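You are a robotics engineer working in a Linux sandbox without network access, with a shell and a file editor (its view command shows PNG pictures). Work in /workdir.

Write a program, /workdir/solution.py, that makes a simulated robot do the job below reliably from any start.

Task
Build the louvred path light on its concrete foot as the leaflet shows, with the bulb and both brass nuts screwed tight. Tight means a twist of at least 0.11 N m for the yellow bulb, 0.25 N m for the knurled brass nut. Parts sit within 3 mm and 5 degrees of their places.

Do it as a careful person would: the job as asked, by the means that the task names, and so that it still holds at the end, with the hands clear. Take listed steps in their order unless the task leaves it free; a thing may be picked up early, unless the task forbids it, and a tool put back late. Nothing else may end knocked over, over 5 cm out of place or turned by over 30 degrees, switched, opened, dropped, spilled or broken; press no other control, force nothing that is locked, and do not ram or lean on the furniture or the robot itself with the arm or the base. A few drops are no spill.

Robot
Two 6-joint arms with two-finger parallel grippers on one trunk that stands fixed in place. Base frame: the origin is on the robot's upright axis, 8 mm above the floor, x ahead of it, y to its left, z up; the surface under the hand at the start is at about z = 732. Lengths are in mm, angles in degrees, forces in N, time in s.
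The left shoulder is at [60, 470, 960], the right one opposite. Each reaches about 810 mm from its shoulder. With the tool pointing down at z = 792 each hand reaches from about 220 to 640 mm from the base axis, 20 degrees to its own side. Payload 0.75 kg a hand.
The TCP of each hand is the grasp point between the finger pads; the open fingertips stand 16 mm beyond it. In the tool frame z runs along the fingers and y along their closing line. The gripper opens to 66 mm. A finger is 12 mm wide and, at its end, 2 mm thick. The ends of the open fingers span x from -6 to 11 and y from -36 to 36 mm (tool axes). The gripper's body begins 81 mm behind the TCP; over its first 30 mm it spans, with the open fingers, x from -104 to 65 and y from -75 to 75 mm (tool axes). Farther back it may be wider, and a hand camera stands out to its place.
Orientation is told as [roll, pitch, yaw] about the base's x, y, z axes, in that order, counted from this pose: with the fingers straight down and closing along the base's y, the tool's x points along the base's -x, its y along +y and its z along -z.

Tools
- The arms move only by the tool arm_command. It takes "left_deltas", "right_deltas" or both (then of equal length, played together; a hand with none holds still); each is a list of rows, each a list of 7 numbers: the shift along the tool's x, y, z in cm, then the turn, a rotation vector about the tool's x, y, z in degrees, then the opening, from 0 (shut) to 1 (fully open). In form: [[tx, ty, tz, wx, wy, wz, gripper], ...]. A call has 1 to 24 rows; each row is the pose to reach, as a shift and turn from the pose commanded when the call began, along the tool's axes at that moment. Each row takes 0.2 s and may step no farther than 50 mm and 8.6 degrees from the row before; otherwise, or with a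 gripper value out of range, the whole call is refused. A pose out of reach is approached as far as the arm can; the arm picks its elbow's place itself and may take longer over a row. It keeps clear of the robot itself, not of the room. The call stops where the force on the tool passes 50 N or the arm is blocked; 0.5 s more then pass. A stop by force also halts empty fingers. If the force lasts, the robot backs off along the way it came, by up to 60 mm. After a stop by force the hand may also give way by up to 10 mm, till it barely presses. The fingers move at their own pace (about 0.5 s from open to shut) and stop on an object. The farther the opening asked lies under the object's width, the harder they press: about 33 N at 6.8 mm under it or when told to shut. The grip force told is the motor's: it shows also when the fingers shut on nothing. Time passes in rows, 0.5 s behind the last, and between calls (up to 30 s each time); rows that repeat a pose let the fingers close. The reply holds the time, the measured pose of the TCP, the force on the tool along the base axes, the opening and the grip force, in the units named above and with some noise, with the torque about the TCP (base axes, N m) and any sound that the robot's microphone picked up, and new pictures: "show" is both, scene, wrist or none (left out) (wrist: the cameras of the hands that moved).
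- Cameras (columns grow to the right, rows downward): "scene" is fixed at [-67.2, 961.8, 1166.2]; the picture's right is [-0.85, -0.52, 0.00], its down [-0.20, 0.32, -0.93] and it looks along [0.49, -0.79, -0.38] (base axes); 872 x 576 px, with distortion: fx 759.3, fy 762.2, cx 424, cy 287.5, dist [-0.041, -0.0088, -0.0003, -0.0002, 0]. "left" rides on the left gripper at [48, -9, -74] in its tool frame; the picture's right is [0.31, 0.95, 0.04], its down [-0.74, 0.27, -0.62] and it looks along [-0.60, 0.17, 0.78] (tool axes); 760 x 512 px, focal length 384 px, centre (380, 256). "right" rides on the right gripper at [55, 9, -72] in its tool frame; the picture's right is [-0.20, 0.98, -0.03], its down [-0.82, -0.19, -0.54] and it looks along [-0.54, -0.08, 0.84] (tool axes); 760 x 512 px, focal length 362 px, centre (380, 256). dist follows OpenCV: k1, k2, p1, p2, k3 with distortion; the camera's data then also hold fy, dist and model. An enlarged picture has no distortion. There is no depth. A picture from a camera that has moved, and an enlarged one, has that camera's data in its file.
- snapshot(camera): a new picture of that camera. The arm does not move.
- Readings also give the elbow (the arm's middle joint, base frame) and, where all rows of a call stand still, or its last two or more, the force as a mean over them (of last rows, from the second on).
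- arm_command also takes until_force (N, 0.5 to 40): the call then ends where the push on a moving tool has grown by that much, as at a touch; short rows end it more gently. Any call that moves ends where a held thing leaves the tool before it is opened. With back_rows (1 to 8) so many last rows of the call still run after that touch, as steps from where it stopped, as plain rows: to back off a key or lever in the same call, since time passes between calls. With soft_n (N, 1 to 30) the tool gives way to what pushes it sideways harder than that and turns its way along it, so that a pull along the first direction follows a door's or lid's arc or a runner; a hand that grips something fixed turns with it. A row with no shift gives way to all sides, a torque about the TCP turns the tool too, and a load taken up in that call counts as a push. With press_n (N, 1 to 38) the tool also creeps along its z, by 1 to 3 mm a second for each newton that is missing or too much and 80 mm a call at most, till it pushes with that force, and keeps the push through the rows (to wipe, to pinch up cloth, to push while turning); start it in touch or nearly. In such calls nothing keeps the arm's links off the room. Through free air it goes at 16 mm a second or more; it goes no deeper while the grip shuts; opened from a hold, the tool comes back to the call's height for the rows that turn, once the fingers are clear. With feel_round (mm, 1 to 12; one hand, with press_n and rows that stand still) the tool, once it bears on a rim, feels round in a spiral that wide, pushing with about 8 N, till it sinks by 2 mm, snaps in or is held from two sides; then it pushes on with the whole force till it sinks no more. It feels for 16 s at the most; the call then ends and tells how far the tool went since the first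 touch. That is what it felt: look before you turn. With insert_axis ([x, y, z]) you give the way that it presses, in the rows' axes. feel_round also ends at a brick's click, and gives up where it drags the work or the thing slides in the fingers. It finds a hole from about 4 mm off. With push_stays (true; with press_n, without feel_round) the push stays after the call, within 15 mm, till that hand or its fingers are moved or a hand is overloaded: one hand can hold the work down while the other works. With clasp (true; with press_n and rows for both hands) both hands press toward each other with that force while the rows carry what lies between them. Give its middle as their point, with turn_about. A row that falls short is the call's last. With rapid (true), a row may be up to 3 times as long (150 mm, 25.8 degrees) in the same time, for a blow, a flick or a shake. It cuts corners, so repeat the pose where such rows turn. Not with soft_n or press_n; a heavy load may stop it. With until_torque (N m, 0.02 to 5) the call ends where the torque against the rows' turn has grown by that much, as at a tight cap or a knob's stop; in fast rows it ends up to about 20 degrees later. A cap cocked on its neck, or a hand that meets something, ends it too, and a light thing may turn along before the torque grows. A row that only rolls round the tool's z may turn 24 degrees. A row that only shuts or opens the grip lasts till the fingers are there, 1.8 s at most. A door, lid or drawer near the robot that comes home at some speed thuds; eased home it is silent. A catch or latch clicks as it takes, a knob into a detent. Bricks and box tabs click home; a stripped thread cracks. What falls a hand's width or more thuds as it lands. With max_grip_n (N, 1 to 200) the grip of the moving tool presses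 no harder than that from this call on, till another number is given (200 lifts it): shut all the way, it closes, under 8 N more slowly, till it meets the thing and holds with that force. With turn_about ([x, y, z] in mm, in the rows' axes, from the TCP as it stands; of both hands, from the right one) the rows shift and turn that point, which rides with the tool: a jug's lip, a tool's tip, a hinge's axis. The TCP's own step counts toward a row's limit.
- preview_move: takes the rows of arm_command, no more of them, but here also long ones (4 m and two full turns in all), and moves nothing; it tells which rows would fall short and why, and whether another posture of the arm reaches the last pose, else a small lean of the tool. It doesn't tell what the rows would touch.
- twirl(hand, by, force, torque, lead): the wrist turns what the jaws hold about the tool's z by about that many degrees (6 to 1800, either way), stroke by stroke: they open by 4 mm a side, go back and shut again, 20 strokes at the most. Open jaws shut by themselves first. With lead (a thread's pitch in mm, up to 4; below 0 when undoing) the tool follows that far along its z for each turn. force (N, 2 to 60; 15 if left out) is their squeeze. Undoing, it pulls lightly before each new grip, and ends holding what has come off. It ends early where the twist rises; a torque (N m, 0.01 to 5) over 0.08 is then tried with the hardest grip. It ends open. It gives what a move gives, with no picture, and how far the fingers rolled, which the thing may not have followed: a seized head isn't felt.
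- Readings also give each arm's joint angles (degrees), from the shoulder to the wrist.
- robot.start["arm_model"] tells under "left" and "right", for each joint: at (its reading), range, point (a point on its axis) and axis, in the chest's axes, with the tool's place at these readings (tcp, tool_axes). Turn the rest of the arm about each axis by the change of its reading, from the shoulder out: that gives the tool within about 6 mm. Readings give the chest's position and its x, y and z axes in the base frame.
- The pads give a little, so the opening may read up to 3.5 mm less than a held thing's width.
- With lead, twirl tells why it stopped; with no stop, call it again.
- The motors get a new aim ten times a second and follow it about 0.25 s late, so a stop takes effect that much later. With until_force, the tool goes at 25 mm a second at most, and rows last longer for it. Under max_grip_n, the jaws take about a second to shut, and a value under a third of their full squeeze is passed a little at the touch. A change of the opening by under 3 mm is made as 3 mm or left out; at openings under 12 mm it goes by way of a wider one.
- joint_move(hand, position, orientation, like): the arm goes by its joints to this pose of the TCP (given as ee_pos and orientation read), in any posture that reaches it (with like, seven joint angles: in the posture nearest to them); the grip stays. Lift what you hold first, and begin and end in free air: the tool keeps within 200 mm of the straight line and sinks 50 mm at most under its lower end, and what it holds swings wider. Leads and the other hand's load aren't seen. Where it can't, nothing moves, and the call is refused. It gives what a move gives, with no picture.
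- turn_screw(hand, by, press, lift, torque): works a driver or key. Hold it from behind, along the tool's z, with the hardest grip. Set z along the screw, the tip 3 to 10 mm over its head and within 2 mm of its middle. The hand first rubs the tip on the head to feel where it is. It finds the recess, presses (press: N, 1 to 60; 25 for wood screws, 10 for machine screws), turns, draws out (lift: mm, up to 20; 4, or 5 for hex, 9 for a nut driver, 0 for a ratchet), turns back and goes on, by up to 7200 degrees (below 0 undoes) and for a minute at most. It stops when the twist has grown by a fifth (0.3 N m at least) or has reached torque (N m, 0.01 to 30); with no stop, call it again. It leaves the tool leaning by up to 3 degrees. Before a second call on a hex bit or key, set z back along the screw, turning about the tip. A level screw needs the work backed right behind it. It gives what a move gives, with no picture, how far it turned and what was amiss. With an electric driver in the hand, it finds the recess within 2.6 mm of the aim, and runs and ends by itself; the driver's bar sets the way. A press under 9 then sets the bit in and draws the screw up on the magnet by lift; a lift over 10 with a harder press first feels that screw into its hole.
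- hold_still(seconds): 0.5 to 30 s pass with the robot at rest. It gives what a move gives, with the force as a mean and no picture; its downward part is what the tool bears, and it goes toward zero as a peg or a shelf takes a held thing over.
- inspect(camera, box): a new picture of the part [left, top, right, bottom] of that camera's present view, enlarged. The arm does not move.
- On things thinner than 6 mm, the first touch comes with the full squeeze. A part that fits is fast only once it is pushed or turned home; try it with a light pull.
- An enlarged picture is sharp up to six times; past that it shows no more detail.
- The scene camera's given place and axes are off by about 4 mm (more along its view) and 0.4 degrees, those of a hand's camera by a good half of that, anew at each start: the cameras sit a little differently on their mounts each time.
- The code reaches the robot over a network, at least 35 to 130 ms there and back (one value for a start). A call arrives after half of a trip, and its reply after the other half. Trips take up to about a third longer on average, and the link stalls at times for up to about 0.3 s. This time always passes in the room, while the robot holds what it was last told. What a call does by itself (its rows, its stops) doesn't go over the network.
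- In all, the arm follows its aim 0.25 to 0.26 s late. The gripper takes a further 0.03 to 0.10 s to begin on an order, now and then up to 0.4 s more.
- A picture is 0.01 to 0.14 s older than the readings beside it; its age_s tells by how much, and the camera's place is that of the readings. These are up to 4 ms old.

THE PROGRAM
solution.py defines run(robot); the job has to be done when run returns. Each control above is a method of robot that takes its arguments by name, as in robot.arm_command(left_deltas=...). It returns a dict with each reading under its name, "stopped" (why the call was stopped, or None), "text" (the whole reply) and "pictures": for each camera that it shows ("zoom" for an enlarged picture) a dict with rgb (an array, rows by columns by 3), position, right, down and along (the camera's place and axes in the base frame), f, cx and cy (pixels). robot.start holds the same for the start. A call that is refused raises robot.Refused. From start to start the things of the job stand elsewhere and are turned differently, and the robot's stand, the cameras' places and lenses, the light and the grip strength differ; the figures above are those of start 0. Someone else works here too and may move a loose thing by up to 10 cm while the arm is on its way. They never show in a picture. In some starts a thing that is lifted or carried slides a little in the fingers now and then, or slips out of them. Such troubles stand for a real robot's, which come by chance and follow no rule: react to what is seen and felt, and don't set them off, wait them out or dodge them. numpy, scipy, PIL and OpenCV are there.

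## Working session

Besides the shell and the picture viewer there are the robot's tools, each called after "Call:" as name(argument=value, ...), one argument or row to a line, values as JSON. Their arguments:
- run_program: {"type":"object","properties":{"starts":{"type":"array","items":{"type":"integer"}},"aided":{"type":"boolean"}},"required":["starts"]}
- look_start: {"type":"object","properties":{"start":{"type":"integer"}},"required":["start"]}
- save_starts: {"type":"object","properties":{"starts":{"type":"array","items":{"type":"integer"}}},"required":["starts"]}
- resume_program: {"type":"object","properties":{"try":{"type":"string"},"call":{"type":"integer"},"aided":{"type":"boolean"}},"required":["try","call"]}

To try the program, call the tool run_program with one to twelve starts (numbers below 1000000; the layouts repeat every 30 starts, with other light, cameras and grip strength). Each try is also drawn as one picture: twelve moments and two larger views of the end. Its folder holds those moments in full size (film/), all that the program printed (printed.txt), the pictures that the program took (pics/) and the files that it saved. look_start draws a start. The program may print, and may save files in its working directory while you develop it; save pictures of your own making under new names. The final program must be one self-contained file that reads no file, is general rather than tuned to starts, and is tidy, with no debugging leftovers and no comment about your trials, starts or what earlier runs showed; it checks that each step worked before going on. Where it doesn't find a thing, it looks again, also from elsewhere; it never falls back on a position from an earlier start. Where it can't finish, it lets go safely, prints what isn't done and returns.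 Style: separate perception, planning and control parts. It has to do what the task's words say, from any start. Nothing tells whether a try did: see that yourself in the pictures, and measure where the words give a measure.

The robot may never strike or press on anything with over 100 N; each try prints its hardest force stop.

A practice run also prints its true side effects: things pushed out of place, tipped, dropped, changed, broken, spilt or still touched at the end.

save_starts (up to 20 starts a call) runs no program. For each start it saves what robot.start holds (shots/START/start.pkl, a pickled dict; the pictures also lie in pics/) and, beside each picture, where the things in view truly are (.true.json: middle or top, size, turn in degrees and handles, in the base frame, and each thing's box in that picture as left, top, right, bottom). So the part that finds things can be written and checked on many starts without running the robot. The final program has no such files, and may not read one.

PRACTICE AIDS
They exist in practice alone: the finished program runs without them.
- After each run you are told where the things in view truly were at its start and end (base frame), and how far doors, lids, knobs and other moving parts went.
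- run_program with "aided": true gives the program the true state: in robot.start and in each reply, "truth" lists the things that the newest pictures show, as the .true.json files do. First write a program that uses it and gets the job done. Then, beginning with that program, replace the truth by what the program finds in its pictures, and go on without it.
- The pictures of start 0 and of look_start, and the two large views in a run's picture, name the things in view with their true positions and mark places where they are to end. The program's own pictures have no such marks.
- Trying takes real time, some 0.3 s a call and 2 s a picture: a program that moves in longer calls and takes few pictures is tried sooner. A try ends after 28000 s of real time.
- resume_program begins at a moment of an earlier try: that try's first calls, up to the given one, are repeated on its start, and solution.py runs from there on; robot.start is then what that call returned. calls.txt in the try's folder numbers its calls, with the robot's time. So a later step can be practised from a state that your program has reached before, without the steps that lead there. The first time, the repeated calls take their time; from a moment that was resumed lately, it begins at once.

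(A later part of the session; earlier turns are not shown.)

View /workdir/dev/m.png

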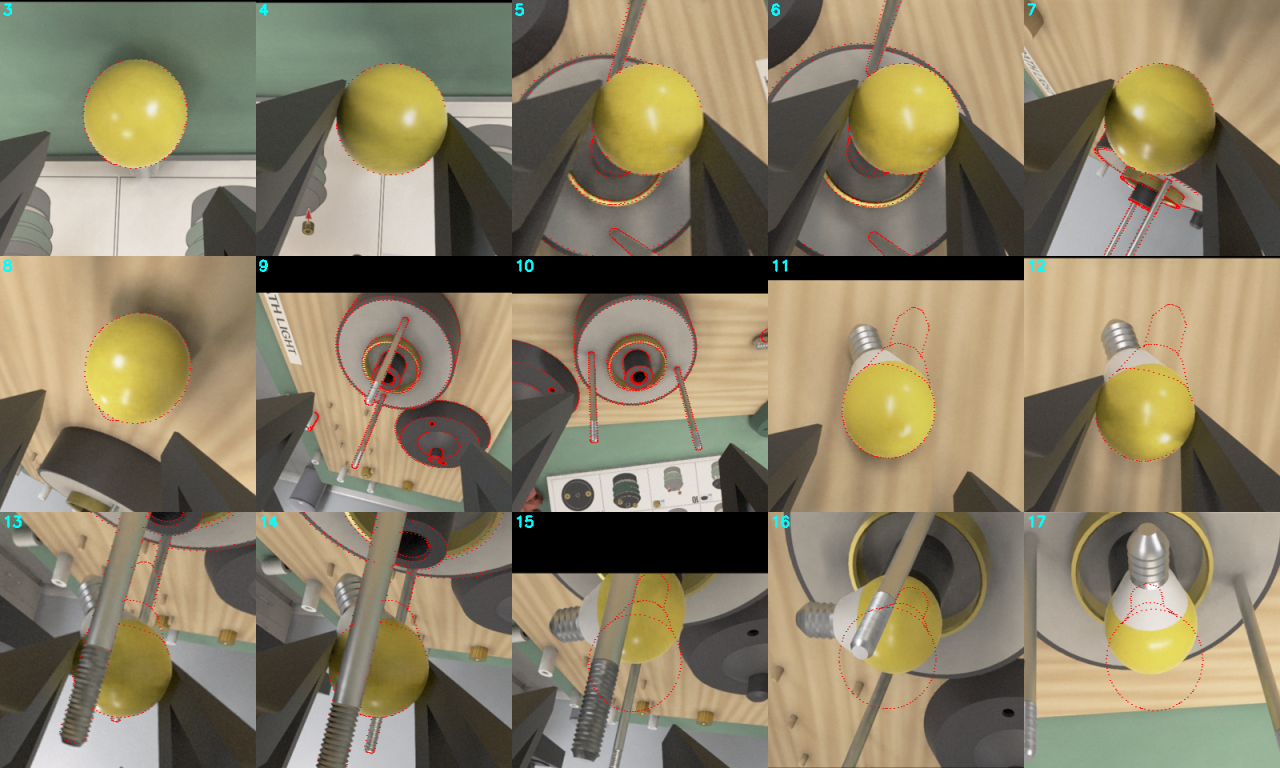

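```bash
cd /workdir && dev/lr 039_3 60 141 xx | grep -v 'foot\|station\|closed'; echo; dev/lr 039_7 205 233 xx; echo;  dev/lr 039_5 693 797 xx | grep -v 'station\|closed'; dev/sn 039_3 11-20; cp dev/m.png dev/m1.png;
```

```text
61 look bulb (14.8 -6.2 -0.0) 0.81 0.30 #5
63 look bulb (17.9 2.1 0.3) 0.90 0.71 #6
63 TROUBLE the bulb has moved
63 take bulb (361.3 14.4 770.6) 5.06 left False
66 look bulb (0.4 -0.2 0.4) 0.76 0.72 #7
72 grasped w 31.6 33.5
75 load bulb (-2.0 -0.2 -2.8) (-0.0 0.8 -0.6) 0.77 #8
77 load bulb (0.1 -0.1 -0.2) (-0.0 -0.4 0.1) 0.70 #9
88 look bulb (7.0 -1.7 0.4) 2.82 0.44 #10
88 take bulb (378.5 30.0 770.1) 1.48 left True
90 look bulb (1.3 -0.8 0.8) 2.98 0.71 #11
96 grasped w 31.6 32.7
99 load bulb (0.6 -0.0 -1.3) (-0.0 0.2 -0.1) 0.77 #12
101 load bulb (0.3 -0.1 -0.5) (-0.1 -0.1 -0.5) 0.69 #13
101 lamp 0.56 (0.0 -1.0 0.0) 0.55 380
102 at 71.00 (0.3 -0.2 0.6) 3.40
103 at 66.00 (0.5 0.7 1.3) 2.40
104 load bulb (0.0 0.0 -0.1) (0.0 -0.2 0.0) 0.79 #14
105 at 62.00 (0.2 0.2 -0.7) 3.20
106 at 59.00 (-0.2 0.4 -1.0) 3.80
107 at 56.00 (-0.7 0.5 -3.6) 8.00
108 at 53.00 (-1.3 0.8 -6.5) 11.00
108 reached 59.57 52.00
110 TROUBLE the bulb did not go onto its seat
112 load bulb (-0.4 0.1 0.6) (0.1 -0.2 0.3) 0.78 #15
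123 look bulb (2.0 1.4 0.6) 3.59 0.64 #16
127 take bulb (440.5 70.6 770.2) 1.54 left True
129 look bulb (-1.3 -0.3 0.6) 1.39 0.58 #19
135 grasped w 31.6 32.7
138 load bulb (-1.9 0.0 1.4) (0.1 -5.0 -0.2) 0.49 #20
140 load bulb (-1.4 0.1 0.2) (-0.6 -8.5 1.2) 0.73 #21
140 lamp 0.55 (0.0 -1.0 0.0) 0.64 422
140 TROUBLE the bulb slid in the fingers

205 seat bulb (-0.6 -0.2 1.2) 0.39 0.84 #16
205 MARK jar t 276.80
205 take jar (399.2 67.8 788.6) 0.38 left True
207 look jar (-0.8 0.3 1.0) 1.28 0.67 #17
212 closed in (0.1 0.2 0.7)
213 grasped w 55.4 33.4
216 load jar (0.2 0.1 -0.2) (0.1 -0.9 -0.1) 0.68 #18
218 load jar (0.1 0.5 2.6) (-0.2 1.6 0.2) 0.64 #19
218 lamp 0.46 (0.0 -1.0 0.0) 0.55 543
219 at 108.10 (-0.2 -0.6 1.4) -1.70
220 at 93.10 (1.3 0.3 0.1) 3.40
221 at 78.10 (0.6 0.2 0.3) 4.00
222 at 63.10 (0.1 -0.3 0.1) 3.10
223 at 60.00 (-0.3 -0.1 1.2) 2.50
224 at 55.00 (0.7 -0.7 0.8) 3.50
225 load jar (0.6 -0.4 0.2) (0.8 3.2 -0.8) 0.69 #20
226 at 51.00 (-0.8 0.2 0.0) -1.20
227 at 48.00 (0.5 -0.3 -1.2) 2.30
228 at 45.00 (-0.3 -0.0 -0.2) 3.60
229 at 42.00 (-1.3 0.3 -2.1) 6.10
230 at 39.00 (-2.9 1.1 -4.9) 11.60
231 at 36.50 (-4.1 1.5 -7.7) 17.20
231 reached 43.87 37.50
233 TROUBLE the jar did not go onto its seat

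693 seat nut (0.1 -0.4 0.4) 0.63 0.73 #79
693 MARK nut t 869.60
693 take nut (637.7 -85.3 758.8) 5.04 right False
696 look nut (-0.2 -0.2 0.0) 0.17 0.67 #80
702 grasped w 20.4 33.1
705 load nut (0.7 0.0 -2.9) (0.0 3.2 0.1) 0.62 #81
707 load nut (0.9 -0.1 -1.0) (0.0 3.8 -0.0) 0.65 #82
718 look nut (1.8 5.1 0.3) 0.33 0.70 #83
718 take nut (396.8 12.9 762.1) 1.53 left True
721 look nut (0.2 -0.2 0.4) 0.81 0.75 #84
727 grasped w 21.3 33.1
730 load nut (0.1 -0.0 -0.8) (-0.0 -0.7 -0.2) 0.72 #85
732 load nut (0.1 -0.1 0.1) (-0.2 1.2 -0.7) 0.75 #86
732 lamp 0.36 (1.0 1.0 0.0) 0.41 350
733 at 150.00 (-0.5 -0.9 0.9) 3.60
734 at 145.00 (-0.5 -0.7 0.6) 3.20
735 load nut (0.1 -0.1 -0.2) (-0.0 0.4 -0.2) 0.74 #87
736 at 141.00 (0.1 -0.2 -0.3) 2.50
737 at 138.00 (0.0 0.5 -1.2) 6.30
738 at 133.50 (-0.3 0.5 -5.7) 11.00
738 reached 139.01 134.50
740 TROUBLE the nut did not go onto its seat
743 load nut (-0.1 -0.1 0.2) (0.0 -0.0 0.0) 0.68 #88
754 look nut (-0.1 -0.9 0.2) 0.23 0.65 #89
758 foot (-1.5 0.6 -0.1) (-0.1 0.0 0.3) 0.45 0.31 0.53 #90 #91
758 take nut (392.2 407.4 758.7) 0.42 left True
760 look nut (0.2 -0.0 0.1) 0.53 0.72 #92
766 grasped w 20.4 32.9
769 load nut (-0.4 0.1 -1.9) (-0.0 -0.4 -0.0) 0.73 #93
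771 load nut (-0.2 -0.1 -0.6) (-0.2 -3.3 -0.4) 0.68 #94
771 lamp 0.29 (0.0 1.0 0.0) 0.39 261
772 at 150.00 (-0.0 -1.3 1.0) 4.30
773 at 145.00 (-0.1 -0.1 0.3) 3.80
774 load nut (0.3 -0.2 -0.8) (-0.0 -1.1 -0.0) 0.73 #95
775 at 141.00 (-0.0 -0.7 0.4) 3.60
776 at 138.00 (-0.6 0.9 -1.2) 6.80
777 at 133.50 (-1.1 1.3 -5.6) 16.30
777 reached 138.90 134.50
779 TROUBLE the nut did not go onto its seat
781 load nut (-0.1 0.0 -1.7) (-0.1 -0.4 -0.1) 0.73 #96
792 look nut (0.0 -0.2 0.0) 0.47 0.73 #97
796 foot (-0.9 -0.3 -0.1) (-0.1 -0.1 -0.5) 0.37 0.23 0.44 #98 #99
796 TROUBLE the foot is not where it was
```

```bash
cd /workdir && dev/sn 039_3 8 10 12 14 21; cp dev/m.png dev/m1.png; dev/sn 039_5 86 87 90 91; cp dev/m.png dev/m2.png;  dev/sn 039_7 19 20;  cp dev/m.png dev/m3.png; dev/sn 039_2 52 53; cp dev/m.png dev/m4.png; dev/sn 039_9 49-52; python3 -c "
import cv2,numpy as np
r=lambda n:cv2.imread(f'dev/{n}.png')
M=np.vstack([r('m1')[:320],r('m2'),np.hstack([r('m3'),r('m4')]),r('m')]); cv2.imwrite('dev/m.png',cv2.resize(M,None,fx=.9,fy=.9,interpolation=cv2.INTER_AREA))"
```

```text
(no output)
```

View /workdir/dev/m.png

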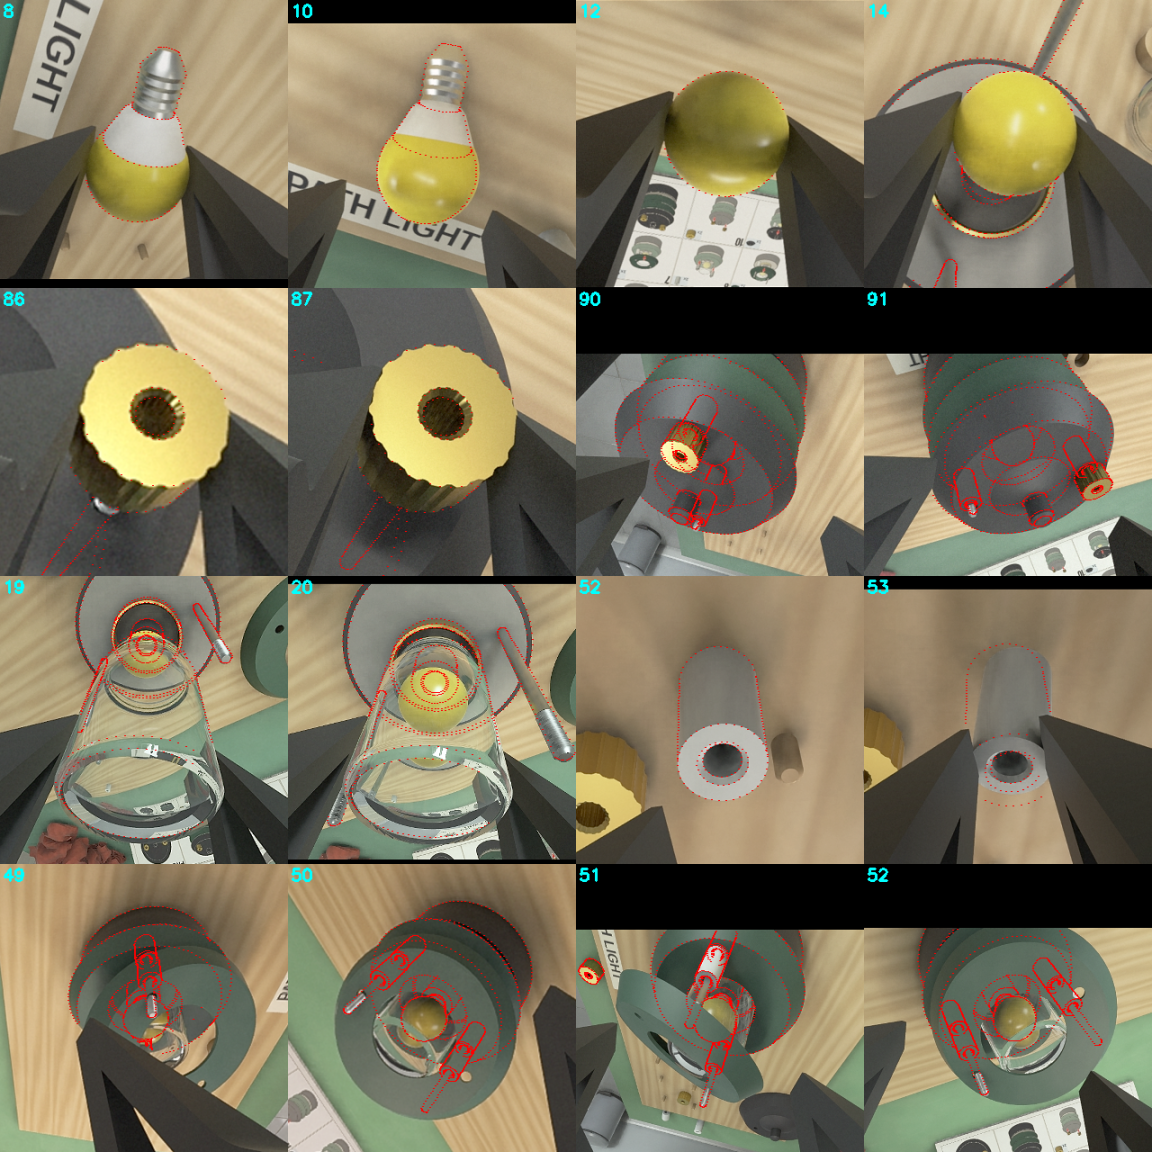

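```bash
cd /workdir && wc -l src/* && cat src/i_job.py
```

```text
   234 src/a_geometry.py
   212 src/a_shapes.py
   316 src/b_calibration.py
   140 src/c_outline.py
   302 src/d_finding.py
   133 src/e_paths.py
   302 src/f_grasps.py
   149 src/g_control.py
   309 src/h_handling.py
   200 src/i_job.py
  2297 total
# =====================================================================================
# The job
# =====================================================================================

WORKER = "left"   # the hand that mounts; the other one hands things on by way of the board
PATIENCE = 9      # setbacks that one step of the leaflet may take

# Postures from which the hands' cameras see the whole bench from many sides, with every joint varied.
SURVEY = {
    "left": [(-22, -20, 121, 27, 68, 103), (0, 7, 105, 31, 52, 59), (16, -9, 126, -24, 19, 31),
             (8, -5, 116, -15, 93, -8), (2, -25, 121, 10, 86, -10), (-1, 23, 86, 46, 88, -27),
             (3, 3, 109, -25, 48, -45), (-5, 31, 54, -14, 116, -101), (-6, -18, 125, -25, 54, -113),
             (27, -23, 127, -28, 65, -90), (-2, 5, 97, 15, 54, -134), (30, 13, 95, 27, 59, -95),
             (52, 28, 66, 9, 106, 49), (64, -5, 114, -24, 51, 125), (43, 37, 46, -16, 88, 116),
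             (36, 26, 69, -15, 71, 49)],
    "right": [(44, 29, 58, 0, 68, 130), (52, 8, 102, 24, 50, 26), (43, 7, 107, -10, 21, 14),
              (68, 37, 51, -14, 108, -19), (21, 37, 61, 48, 90, -16), (41, 38, 48, 6, 69, -74),
              (48, 35, 52, -12, 74, -103), (37, 9, 102, -31, 52, -100), (50, -24, 135, -24, 56, -2),
              (24, -7, 122, 33, 51, -56), (7, -22, 131, 23, 57, -76), (8, -24, 126, 11, 75, -82),
              (11, 11, 94, 22, 54, -141), (1, 38, 48, 14, 115, -119), (9, 27, 68, 4, 105, 139),
              (20, 0, 100, 0, 70, 30)],
}


def survey(robot, arms):
    """Takes both arms through the survey's postures; returns their views."""
    views = []
    for goals in np.array([SURVEY[hand] for hand in HANDS], float).swapaxes(0, 1):
        moves = list(zip(arms.values(), goals))
        count = max(len(joint_path(arm.hand, arm.aimed_joints, goal, 55, 18)) for arm, goal in moves)
        rows = {arm.hand + "_deltas": arm.rows(joint_path(arm.hand, arm.aimed_joints, goal, 55, 18, count) + [goal] * 2)
                for arm, goal in moves}
        reply = robot.arm_command(**rows, rapid=True, show="wrist")
        for arm, goal in moves:
            arm.take(reply)
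            views.append(View(reply["pictures"][arm.hand], arm.model, arm.width))
            DBG.setdefault('log', []).append(dict(h=arm.hand, r={k: v for k, v in reply.items() if k not in ('pictures', 'text')}, pic=reply['pictures'][arm.hand]))  #D
            if fault_of(reply):
                arm.jump(arm.readings)
    dump_survey()  #D
    return views


def first_look(robot, arms):
    """Calibrates the arms, and finds the bench and the parts."""
    for arm in arms.values():
        arm.jump(np.array(SURVEY[arm.hand][0], float))
    views = survey(robot, arms)
    height, room = calibrate({hand: arm.model for hand, arm in arms.items()}, views)
    for arm in arms.values():
        arm.aim = arm.readings
    scene = Scene(Bench(views, height, room, 1.025), [])
    for shape in (HOOD, RING, FOOT):
        scene.parts += find_parts(views, scene, shape, KIT[shape], growth=0.03)
    scene = Scene(Bench(views, height, room, float(np.median([part.scale for part in scene.parts] or 1.025))), [])
    take_stock(views, scene)
    return scene


class Job:
    """Follows the leaflet, checks each step, and starts a step afresh from what it sees when that goes wrong."""

    def __init__(self, robot, arms, scene):
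        self.robot, self.arms, self.scene = robot, arms, scene
        self.worker = arms[WORKER]
        self.models = {hand: arm.model for hand, arm in arms.items()}
        self.hands = Handling(arms, scene)
        self.to_do = leaflet_seats()
        self.foot_ready, self.stale, self.wants_rest = False, False, False
        self.tried = []  # the picks of this step so far

    def build(self):
        while self.to_do:
            mark(self)  #D
            seat, setbacks = self.to_do[0], 0
            self.tried = []
            while seat in self.to_do:
                try:
                    self.advance(seat)
                except Trouble as trouble:
                    say('TROUBLE', trouble)  #D
                    self.stale |= isinstance(trouble, Lost)
                    setbacks += 1
                    if setbacks > PATIENCE or len(self.tried) > 2 * PATIENCE:
                        raise

    def advance(self, seat):
        """Does the next thing that this seat calls for."""
        carrier = next((arm for arm in self.arms.values() if arm.held), None)
        placed = next((part for part, where in self.scene.mounted.items() if where == seat), None)
        if carrier:
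            self.deliver(carrier, seat)
        elif self.stale:
            self.look_again(seat)
        elif not self.foot_ready:
            self.prepare_foot()
        elif placed is None:
            self.take_one([part for part in self.scene.loose() if part.shape is seat.shape], seat)
        else:
            self.finish(placed, seat)

    def look_again(self, seat):
        for arm in self.arms.values():
            self.hands.park(arm)
        for arm in self.arms.values():
            self.hands.move(arm, np.array(SURVEY[arm.hand][0], float), FULL_OPENING)
        take_stock(survey(self.robot, self.arms), self.scene, seat)
        self.stale = self.foot_ready = False

    def prepare_foot(self):
        """Slides a foot that stands tilted or far off to where the hand can turn things on it."""
        scene = self.scene
        if not any(part.shape is FOOT for part in scene.parts):
            raise Lost("the foot is not to be seen")
        scene.station, in_the_way = (scene.foot.pose, []) if scene.mounted else plan_station(scene, WORKER)
        say('station', (scene.station - scene.foot.pose)[:3, 3], [part.shape.name for part in in_the_way])  #D
        if in_the_way:
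            self.take_one(in_the_way, None)
        elif norm((scene.station - scene.foot.pose)[:3, 3]) > 1:
            self.hands.slide_foot(self.worker, scene.station)
        else:
            self.hands.locate_lamp(self.worker)
            self.foot_ready = True

    def itinerary(self, part, seat):
        return Itinerary(self.scene, self.models, WORKER, part, seat)

    def take_one(self, parts, seat):
        """Picks up the handiest of these parts or, if all are hemmed in, one of their neighbours."""
        if not parts:
            raise Lost(f"no {seat.shape.name} is to be seen")
        options = []
        for part in sorted(parts, key=lambda part: norm(part.centre - self.scene.foot.centre)):
            options.append((*self.itinerary(part, seat).first_leg(self.tried), part))
            if np.isfinite(options[-1][0]):
                break
        cost, pick, direct, part = options[-1]
        for neighbour in self.scene.loose() if pick is None else ():
            if neighbour not in parts and min(neighbour.distance(other.skin).min() for other in parts) < 45:
                options.append((*self.itinerary(neighbour, None).first_leg(self.tried), neighbour))
                cost, pick, direct, part = min(options, key=lambda option: option[0])
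        say('take', part.shape.name, part.centre, cost, pick and pick.hand, direct)  #D
        if pick is None:
            raise Lost(f"the {part.shape.name} cannot be grasped")
        self.tried.append(pick)
        self.wants_rest = not direct
        self.hands.pick(part, pick)

    def deliver(self, arm, seat):
        """Brings the held part to its seat or, if it is to be grasped anew, to a resting place."""
        part = arm.held
        self.hands.check_grip(arm)
        itinerary = self.itinerary(part, seat if part.shape is seat.shape and self.foot_ready else None)
        grasps = [(arm.grip, inverse(arm.load.pose))]
        mount = None if self.wants_rest else itinerary.straight(None, itinerary.at_seat(grasps))[2]
        if mount:
            self.wants_rest = not self.hands.mount(arm, seat, mount)
            if self.wants_rest:
                self.foot_ready = False
                raise Trouble(f"the {part.shape.name} did not go onto its seat")
        else:
            self.hands.put(arm, itinerary.by_rest(arm.hand, None, grasps)[2] or self.tried[-1])

    def finish(self, part, seat):
        """Tightens a part that screws, and checks that it sits where it should."""
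        if seat.shape in THREADS:
            self.hands.check_seat(self.worker, part, seat, self.scene.foot.local(part.pose[:3, 3])[2])
            self.foot_ready = False
            Screwing(self.hands, self.worker, part).run()
            self.prepare_foot()
        if not self.hands.check_seat(self.worker, part, seat, seat.height):
            raise Trouble(f"the {part.shape.name} does not sit right")
        self.to_do.remove(seat)

    def withdraw(self):
        """Sets down what is still held and takes the hands clear."""
        for arm in self.arms.values():
            try:
                self.wants_rest = True
                if arm.held:
                    self.deliver(arm, self.to_do[0])
                self.hands.park(arm)
            except Trouble as trouble:
                print(f"The {arm.hand} hand stays where it is: {trouble}.")


def run(robot):
    robot = Counted(robot)  #D
    if RESUME: return resumed(robot)  #D
    arms = {hand: Arm(robot, hand) for hand in HANDS}
    work(Job(robot, arms, first_look(robot, arms)))


def work(job):
    try:
        job.build()
        print("The path light is built; the bulb and both nuts are tight.")
    except Trouble as trouble:
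        print(f"Stopped because {trouble}. Not done: {', '.join(seat.shape.name for seat in job.to_do)}.")
    job.withdraw()
```

```bash
cd /workdir && cat src/h_handling.py
```

```text
PARKED = np.array([0.0, -10.0, 100.0, 0.0, 80.0, 0.0])
RESTING = (6, 6, 0.7, 1.5, 1.5, 8)     # how far a resting part may be from where it is thought (shifts, turns)
ON_SEAT = (0.8, 0.8, 4, 3, 3, 1)
ON_THREAD = (4, 4, 1, 0.5, 0.5, 1)
IN_FINGERS = (3, 0.5, 3, 1.5, 5, 3)   # the same for a held part, in the tool's axes


class Lost(Trouble):
    """A part is not where it was thought to be."""


class Handling:
    """Takes parts up and sets them down, looking before each touch."""

    def __init__(self, arms, scene):
        self.arms, self.scene = arms, scene

    def space(self, arm, opening=0.0):
        return Space(arm.model, self.scene.bench, self.scene.points(arm.held), max(arm.width, opening), arm.load)

    def move(self, arm, joints, opening=None):
        corners = self.space(arm, opening or 0).route(arm.aimed_joints, joints)
        if corners is None:
            raise Trouble("there is no free way")
        arm.opening = opening or arm.opening
        arm.travel(corners)

    def park(self, arm):
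        if np.abs(arm.aimed_joints - PARKED).max() > 3:
            self.move(arm, PARKED)

    def go(self, arm, tool, opening=None):
        self.park(next(other for other in self.arms.values() if other is not arm))
        self.move(arm, arm.model.solve(tool), opening)

    def looks(self, arm, part):
        """Yields ever more views of a part: from where the hand is, then also from one side, then from two."""
        if self.can_see(arm, part, arm.joints, arm.width):
            yield [arm.picture(part.centre, part.size + 12)]
        yield from itertools.islice(itertools.accumulate([view] for view in self.views_of(arm, part)), 2)

    def look_at(self, arm, part):
        """Brings a resting part's pose up to date; returns the motion from the old pose to the new."""
        for views in itertools.islice(self.looks(arm, part), 2):
            seen, backing = track(part, views, self.scene.screens(part), RESTING)
            say('  look', part.shape.name, seen.centre - part.centre, angle_between(seen.axis, part.axis), backing, snap(views[0], [seen]))  #D
            if backing > CONVINCING[part.shape.name]:
                motion, part.pose = seen.pose @ inverse(part.pose), seen.pose
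                return motion
        raise Lost(f"the {part.shape.name} is not where it was")

    def look_at_load(self, arm, margin=12.0):
        """Brings the held part's pose in the fingers up to date; returns the view."""
        self.check_grip(arm)
        view = arm.picture(apply(arm.tool, arm.load.centre), arm.load.size + margin)
        arm.held.pose = view.tool @ arm.load.pose
        seen, backing = track(arm.held, [view], self.scene.screens(arm.held), IN_FINGERS, view.tool[:3, :3])
        now = seen.at(inverse(view.tool) @ seen.pose)
        say('  load', seen.shape.name, now.centre - arm.load.centre, rotation_vector(now.pose @ inverse(arm.load.pose)), backing, snap(view, [seen, self.scene.foot]))  #D
        if backing > CONVINCING[seen.shape.name]:
            arm.load = now
        return view

    @staticmethod
    def close_in(arm, goal, way, focus=FINGERTIP):
        """Goes to the goal from the direction of the way, in ever shorter steps."""
        for distance in (22, 12, 7, 3, 0):
            miss = arm.step(shift(unit(way) * distance) @ goal, focus=focus)
        say('  closed in', miss @ goal[:3, :3])  #D
        return miss

    def grasp(self, part, hold):
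        """Closes the fingers on a part."""
        arm = self.arms[hold.hand]
        self.go(arm, hold.before, hold.opening)
        tool = self.look_at(arm, part) @ hold.tool
        if norm((tool - hold.tool)[:3, 3]) > 5:
            raise Trouble(f"the {part.shape.name} has moved")
        self.close_in(arm, tool, -tool[:3, 2])
        arm.set_opening(FULL_OPENING if hold.grip.spreads else 0)
        say('  grasped', state(arm))  #D
        if abs(arm.width - part.scale * hold.grip.width) > 4:
            self.let_go(arm, hold.opening, hold.before)
            raise Lost(f"the fingers missed the {part.shape.name}")
        return arm, tool

    def pick(self, part, hold):
        arm, tool = self.grasp(part, hold)
        arm.held, arm.load, arm.grip = part, part.at(inverse(tool) @ part.pose), hold.grip
        arm.step(raised(tool, 8), gain=0)
        arm.step(raised(tool, LIFT), gain=0)
        self.look_at_load(arm)

    def check_grip(self, arm):
        """Opens a hand whose load has slipped out."""
        if abs(arm.width - arm.load.scale * arm.grip.width) > max(6, 0.2 * arm.grip.width):
            name, arm.held, arm.load = arm.load.shape.name, None, None
            raise Lost(f"the {name} slipped out")

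    @staticmethod
    def let_go(arm, opening, retreat):
        arm.set_opening(opening, max_grip_n=200)
        arm.held = arm.load = None
        start = arm.tool
        for distance in (4, 12):
            arm.step(blend(start, retreat, distance / norm((retreat - start)[:3, 3])), gain=0.3)
        arm.step(retreat)

    def put(self, arm, hold):
        """Sets the held part down on the bench."""
        part = arm.held
        self.go(arm, hold.before)
        arm.load = part.at(inverse(hold.tool) @ hold.pose)
        self.look_at_load(arm)
        tool = hold.pose @ inverse(arm.load.pose)
        self.close_in(arm, tool, UP)
        arm.step(raised(tool, -3), gain=0)
        part.pose = hold.pose
        self.let_go(arm, hold.opening, raised(tool, LIFT))
        self.look_at(arm, part)

    def slide_foot(self, arm, station):
        """Draws the foot over the board by its socket, bearing some of its weight."""
        foot, hold = self.scene.foot, plan_slide(self.scene, arm.model, station)
        if hold is None:
            raise Lost("the foot cannot be grasped")
        _, tool = self.grasp(foot, hold)
        grasp, start = inverse(foot.pose) @ tool, foot.pose
        length = norm((station - start)[:3, 3])
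        for gone in np.linspace(0, length, int(length / 10) + 2):
            level = blend(start, station, min(gone / min(length, 25), 1))
            level[:2, 3] = blend(start, station, gone / length)[:2, 3]
            arm.bias[2] = 10
            arm.step(level @ grasp)
        arm.bias = np.zeros(6)
        arm.step(arm.tool, gain=0)
        foot.pose = shift(np.r_[(arm.tool - station @ grasp)[:2, 3], 0]) @ station
        self.let_go(arm, hold.opening, arm.tool @ shift(-APPROACH * UP))
        self.look_at(arm, foot)

    def mount(self, arm, seat, hold):
        """Brings the held part over its guide, lowers it and lets go; if it catches, lifts it again and gives False."""
        part, foot = arm.held, self.scene.foot
        self.go(arm, hold.before)
        arm.load = planned = part.at(inverse(hold.tool) @ hold.pose)
        top, end = foot.local(apply(hold.before, arm.load.pose[:3, 3]))[2], foot.local(hold.pose[:3, 3])[2]

        def lower(height, gain=0.55):
            miss = arm.step(seat.pose(foot, height) @ inverse(arm.load.pose), gain, arm.load.pose[:3, 3])
            say('   at', round(height, 1), miss, arm.reply[arm.hand + '_contact_force'][2])  #D
            return height - miss @ foot.axis / foot.scale

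        view = self.look_at_load(arm, 60)
        lamp, others = self.scene.lamp()  #D
        seen = best_shift([lamp], [view], 10, 1.0, others)  #D
        say('  lamp', agreement(lamp, [view], others), seen.centre - lamp.centre, agreement(seen, [view], others), len(visible_contour(lamp, view, others)[0]))  #D
        if norm(arm.load.skin - planned.skin).max() > 4:
            raise Trouble(f"the {part.shape.name} slid in the fingers")
        for height in [*np.arange(top - 8, seat.entry + 16, -15), seat.entry + 13, seat.entry + 8]:
            lower(height)
        self.look_at_load(arm)
        for height in [seat.entry + 4, seat.entry + 1, *np.arange(seat.entry - 2, end + 1, -3)[:3],
                       *np.arange(seat.entry - 18, end + 4, -14), end - 1]:
            reached = lower(height, np.array([0.45, 0.45, 0.25]))
            if reached > height + 6:
                break
        say('  reached', reached, end)  #D
        if reached > end + 4:
            arm.step(raised(arm.tool, 5), gain=0)
            arm.step(hold.before)
            return False
        self.scene.mounted[part] = seat
        part.pose = seat.pose(foot, reached if part.shape in THREADS else seat.height)
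        self.let_go(arm, hold.opening, shift((hold.before - hold.tool)[:3, 3]) @ arm.tool)
        return True

    def check_seat(self, arm, part, seat, height):
        """Whether a mounted part is seen at that height of its seat; one that is off its guide counts as loose."""
        wanted, on_guide = part.at(seat.pose(self.scene.foot, height)), False
        for views in self.looks(arm, wanted):
            seen, backing = track(wanted, views, self.scene.screens(part), ON_SEAT)
            offset, tilt = seen.centre - wanted.centre, angle_between(seen.axis, wanted.axis)
            say('  seat', part.shape.name, offset, tilt, backing, snap(views[-1], [seen]))  #D
            if backing > CONVINCING[part.shape.name] and norm(offset[:2]) < 4.5:
                part.pose, on_guide = seen.pose, True
                if norm(offset) < 2.8 and tilt < 4.5:
                    return True
        if not on_guide:
            del self.scene.mounted[part]
            raise Lost(f"the {part.shape.name} is not on its seat")
        return False

    def views_of(self, arm, part):
        """Yields close views of a part from one side after another."""
        self.park(next(other for other in self.arms.values() if other is not arm))
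        slants, bearings = lattice([42, 20, 58], [-60, 60, 0, -120, 120, 180]).T
        directions = (turn("z", heading(SHOULDER[arm.hand] - part.centre) + bearings) @ turn("y", slants))[:, :3, 2]
        for joints in self.space(arm, FULL_OPENING).viewpoints(part.centre, 160 + part.size, directions):
            if joints is not None and self.can_see(arm, part, joints, FULL_OPENING):
                self.move(arm, joints, FULL_OPENING)
                yield arm.picture(part.centre, part.size + 12)

    def can_see(self, arm, part, joints, opening):
        screens = [] if part.shape is FOOT else self.scene.screens(part)
        return visible_share(part, arm.foresee(joints, opening), screens) > 0.45

    def locate_lamp(self, arm):
        if not find_lamp(list(itertools.islice(self.views_of(arm, self.scene.foot), 2)), self.scene, 15):
            raise Lost("the foot is not where it was")


class Screwing:
    """Runs a part down its thread stroke by stroke and tightens it, bearing down so that the foot stays put."""

    LIGHT_GRIP = 18.0
    WRIST_FRICTION = 0.05  # N m

    def __init__(self, hands, arm, part):
        self.hands, self.scene, self.arm, self.part = hands, hands.scene, arm, part
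        self.grip = GRIPS[part.shape][0]
        self.opening = self.grip.opening(part.scale, 3)
        self.stroke = plan_stroke(Space(arm.model, self.scene.bench, self.scene.points(part), self.opening),
                                  part.at(self.scene.mounted[part].pose(self.scene.foot)))
        if len(self.stroke) < 5:
            raise Trouble(f"there is no room to turn the {part.shape.name}")
        self.sweep = STROKE_STEP * (len(self.stroke) - 1)
        self.frame = self.scene.foot.pose[:3, :3]
        self.start = arm.model.solve(self.pose(0))  # the joints at which the present stroke began

    def pose(self, step):
        return make_pose(self.frame, self.part.pose[:3, 3]) @ self.stroke[step]

    def run(self):
        arm, thread = self.arm, THREADS[self.part.shape]
        expected = int(360 * thread.turns / self.sweep) + 2
        self.hands.go(arm, raised(self.pose(-1), APPROACH), self.opening)
        self.hands.close_in(arm, self.pose(-1), UP)
        try:
            for count in range(2 * expected):
                self.regrip()
                if count > expected and self.tighten(thread.tight) or self.run_down() and self.tighten(thread.tight):
                    return
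                self.ease_off()
            raise Trouble(f"the {self.part.shape.name} does not come tight")
        finally:
            self.ease_off()
            self.hands.let_go(arm, self.opening, raised(arm.tool, LIFT))

    def ease_off(self):
        self.arm.bear_down(0)
        self.arm.set_opening(self.arm.opening)

    def regrip(self):
        """Opens, turns back, centres the fingers on the part as seen from both ends of the stroke, and shuts them."""
        arm, part = self.arm, self.part
        arm.set_opening(self.opening, max_grip_n=200)
        views = [arm.picture(part.centre, part.size + 15)]
        arm.follow(joint_path(arm.hand, arm.aimed_joints, np.r_[arm.aimed_joints[:5], self.start[5]], swing=22), rapid=True)
        views.append(arm.picture(part.centre, part.size + 15))
        seen, backing = track(part, views, self.scene.screens(part), ON_THREAD)
        say('   see', seen.centre - part.centre, backing, self.scene.foot.local(seen.pose[:3, 3])[2], *[snap(v, [seen]) for v in views if backing < .55])  #D
        if backing < CONVINCING[part.shape.name]:
            raise Trouble(f"the {part.shape.name} is not between the fingers")
        self.scene.move_lamp(shift((seen.centre - part.centre) * [1, 1, 0]))
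        part.pose = shift(seen.centre - part.centre) @ part.pose
        for n in range(4):
            miss = arm.step(self.pose(0), np.array([0.55, 0.55, 0.25])) @ self.pose(0)[:3, :3]
            if (np.abs(miss) < [0.6, 1.2, 2.0]).all():
                break
        self.start = arm.joints
        arm.bear_down(0)
        arm.set_opening(0, max_grip_n=self.LIGHT_GRIP)
        say('   grip', n, miss, apply(inverse(arm.tool), part.centre), arm.width, truth(arm))  #D
        if abs(arm.width - part.scale * self.grip.width) > 4:
            raise Trouble(f"the fingers missed the {part.shape.name}")

    @property
    def stroke_left(self):
        return self.sweep - abs(self.arm.aimed_joints[5] - self.start[5])

    def run_down(self):
        """Turns briskly, with a grip so light that it cannot strip the thread; tells whether the twist rose."""
        arm = self.arm
        arm.bear_down(4)
        try:
            arm.roll(max(self.stroke_left, 1), 8.0, until_torque=0.12, max_grip_n=self.LIGHT_GRIP)
        except Trouble as stop:
            if "torque" not in str(stop):
                raise
            return True
        say('   stroke', arm.twisting, (arm.tool - self.pose(0))[:3, 3], arm.width, arm.reply[arm.hand + '_contact_force'][2], truth(arm))  #D
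        return arm.twisting > 0.15

    def tighten(self, tight):
        """Turns on by small steps with the full grip; tells whether the twist got well above what counts as tight."""
        arm, twists, means = self.arm, [], [0.0] * 5
        arm.bear_down(12)
        arm.set_opening(0, max_grip_n=200)
        while self.stroke_left > 0 and arm.tool[2, 3] > self.pose(0)[2, 3] - 4.5:
            arm.roll(1.5 if means[-1] > 0.1 else 2.5, 3.0)
            twists.append(arm.twisting - self.WRIST_FRICTION)
            means.append(sum(twists[-3:]) / 3)
            if twists[-1] > tight + 0.18 or means[-1] > tight + 0.12:
                say('  tight', *twists, (arm.tool - self.pose(0))[:3, 3], arm.reply[arm.hand + '_contact_force'][2], truth(arm))  #D
                return True
            if len(twists) > 5 and (means[-1] < 0.04 or max(means[-5:]) < max(means[:-5]) + 0.005):
                break
        say('  tight?', *twists, (arm.tool - self.pose(0))[:3, 3], arm.reply[arm.hand + '_contact_force'][2], truth(arm))  #D
        return max(means) > tight + 0.06
```

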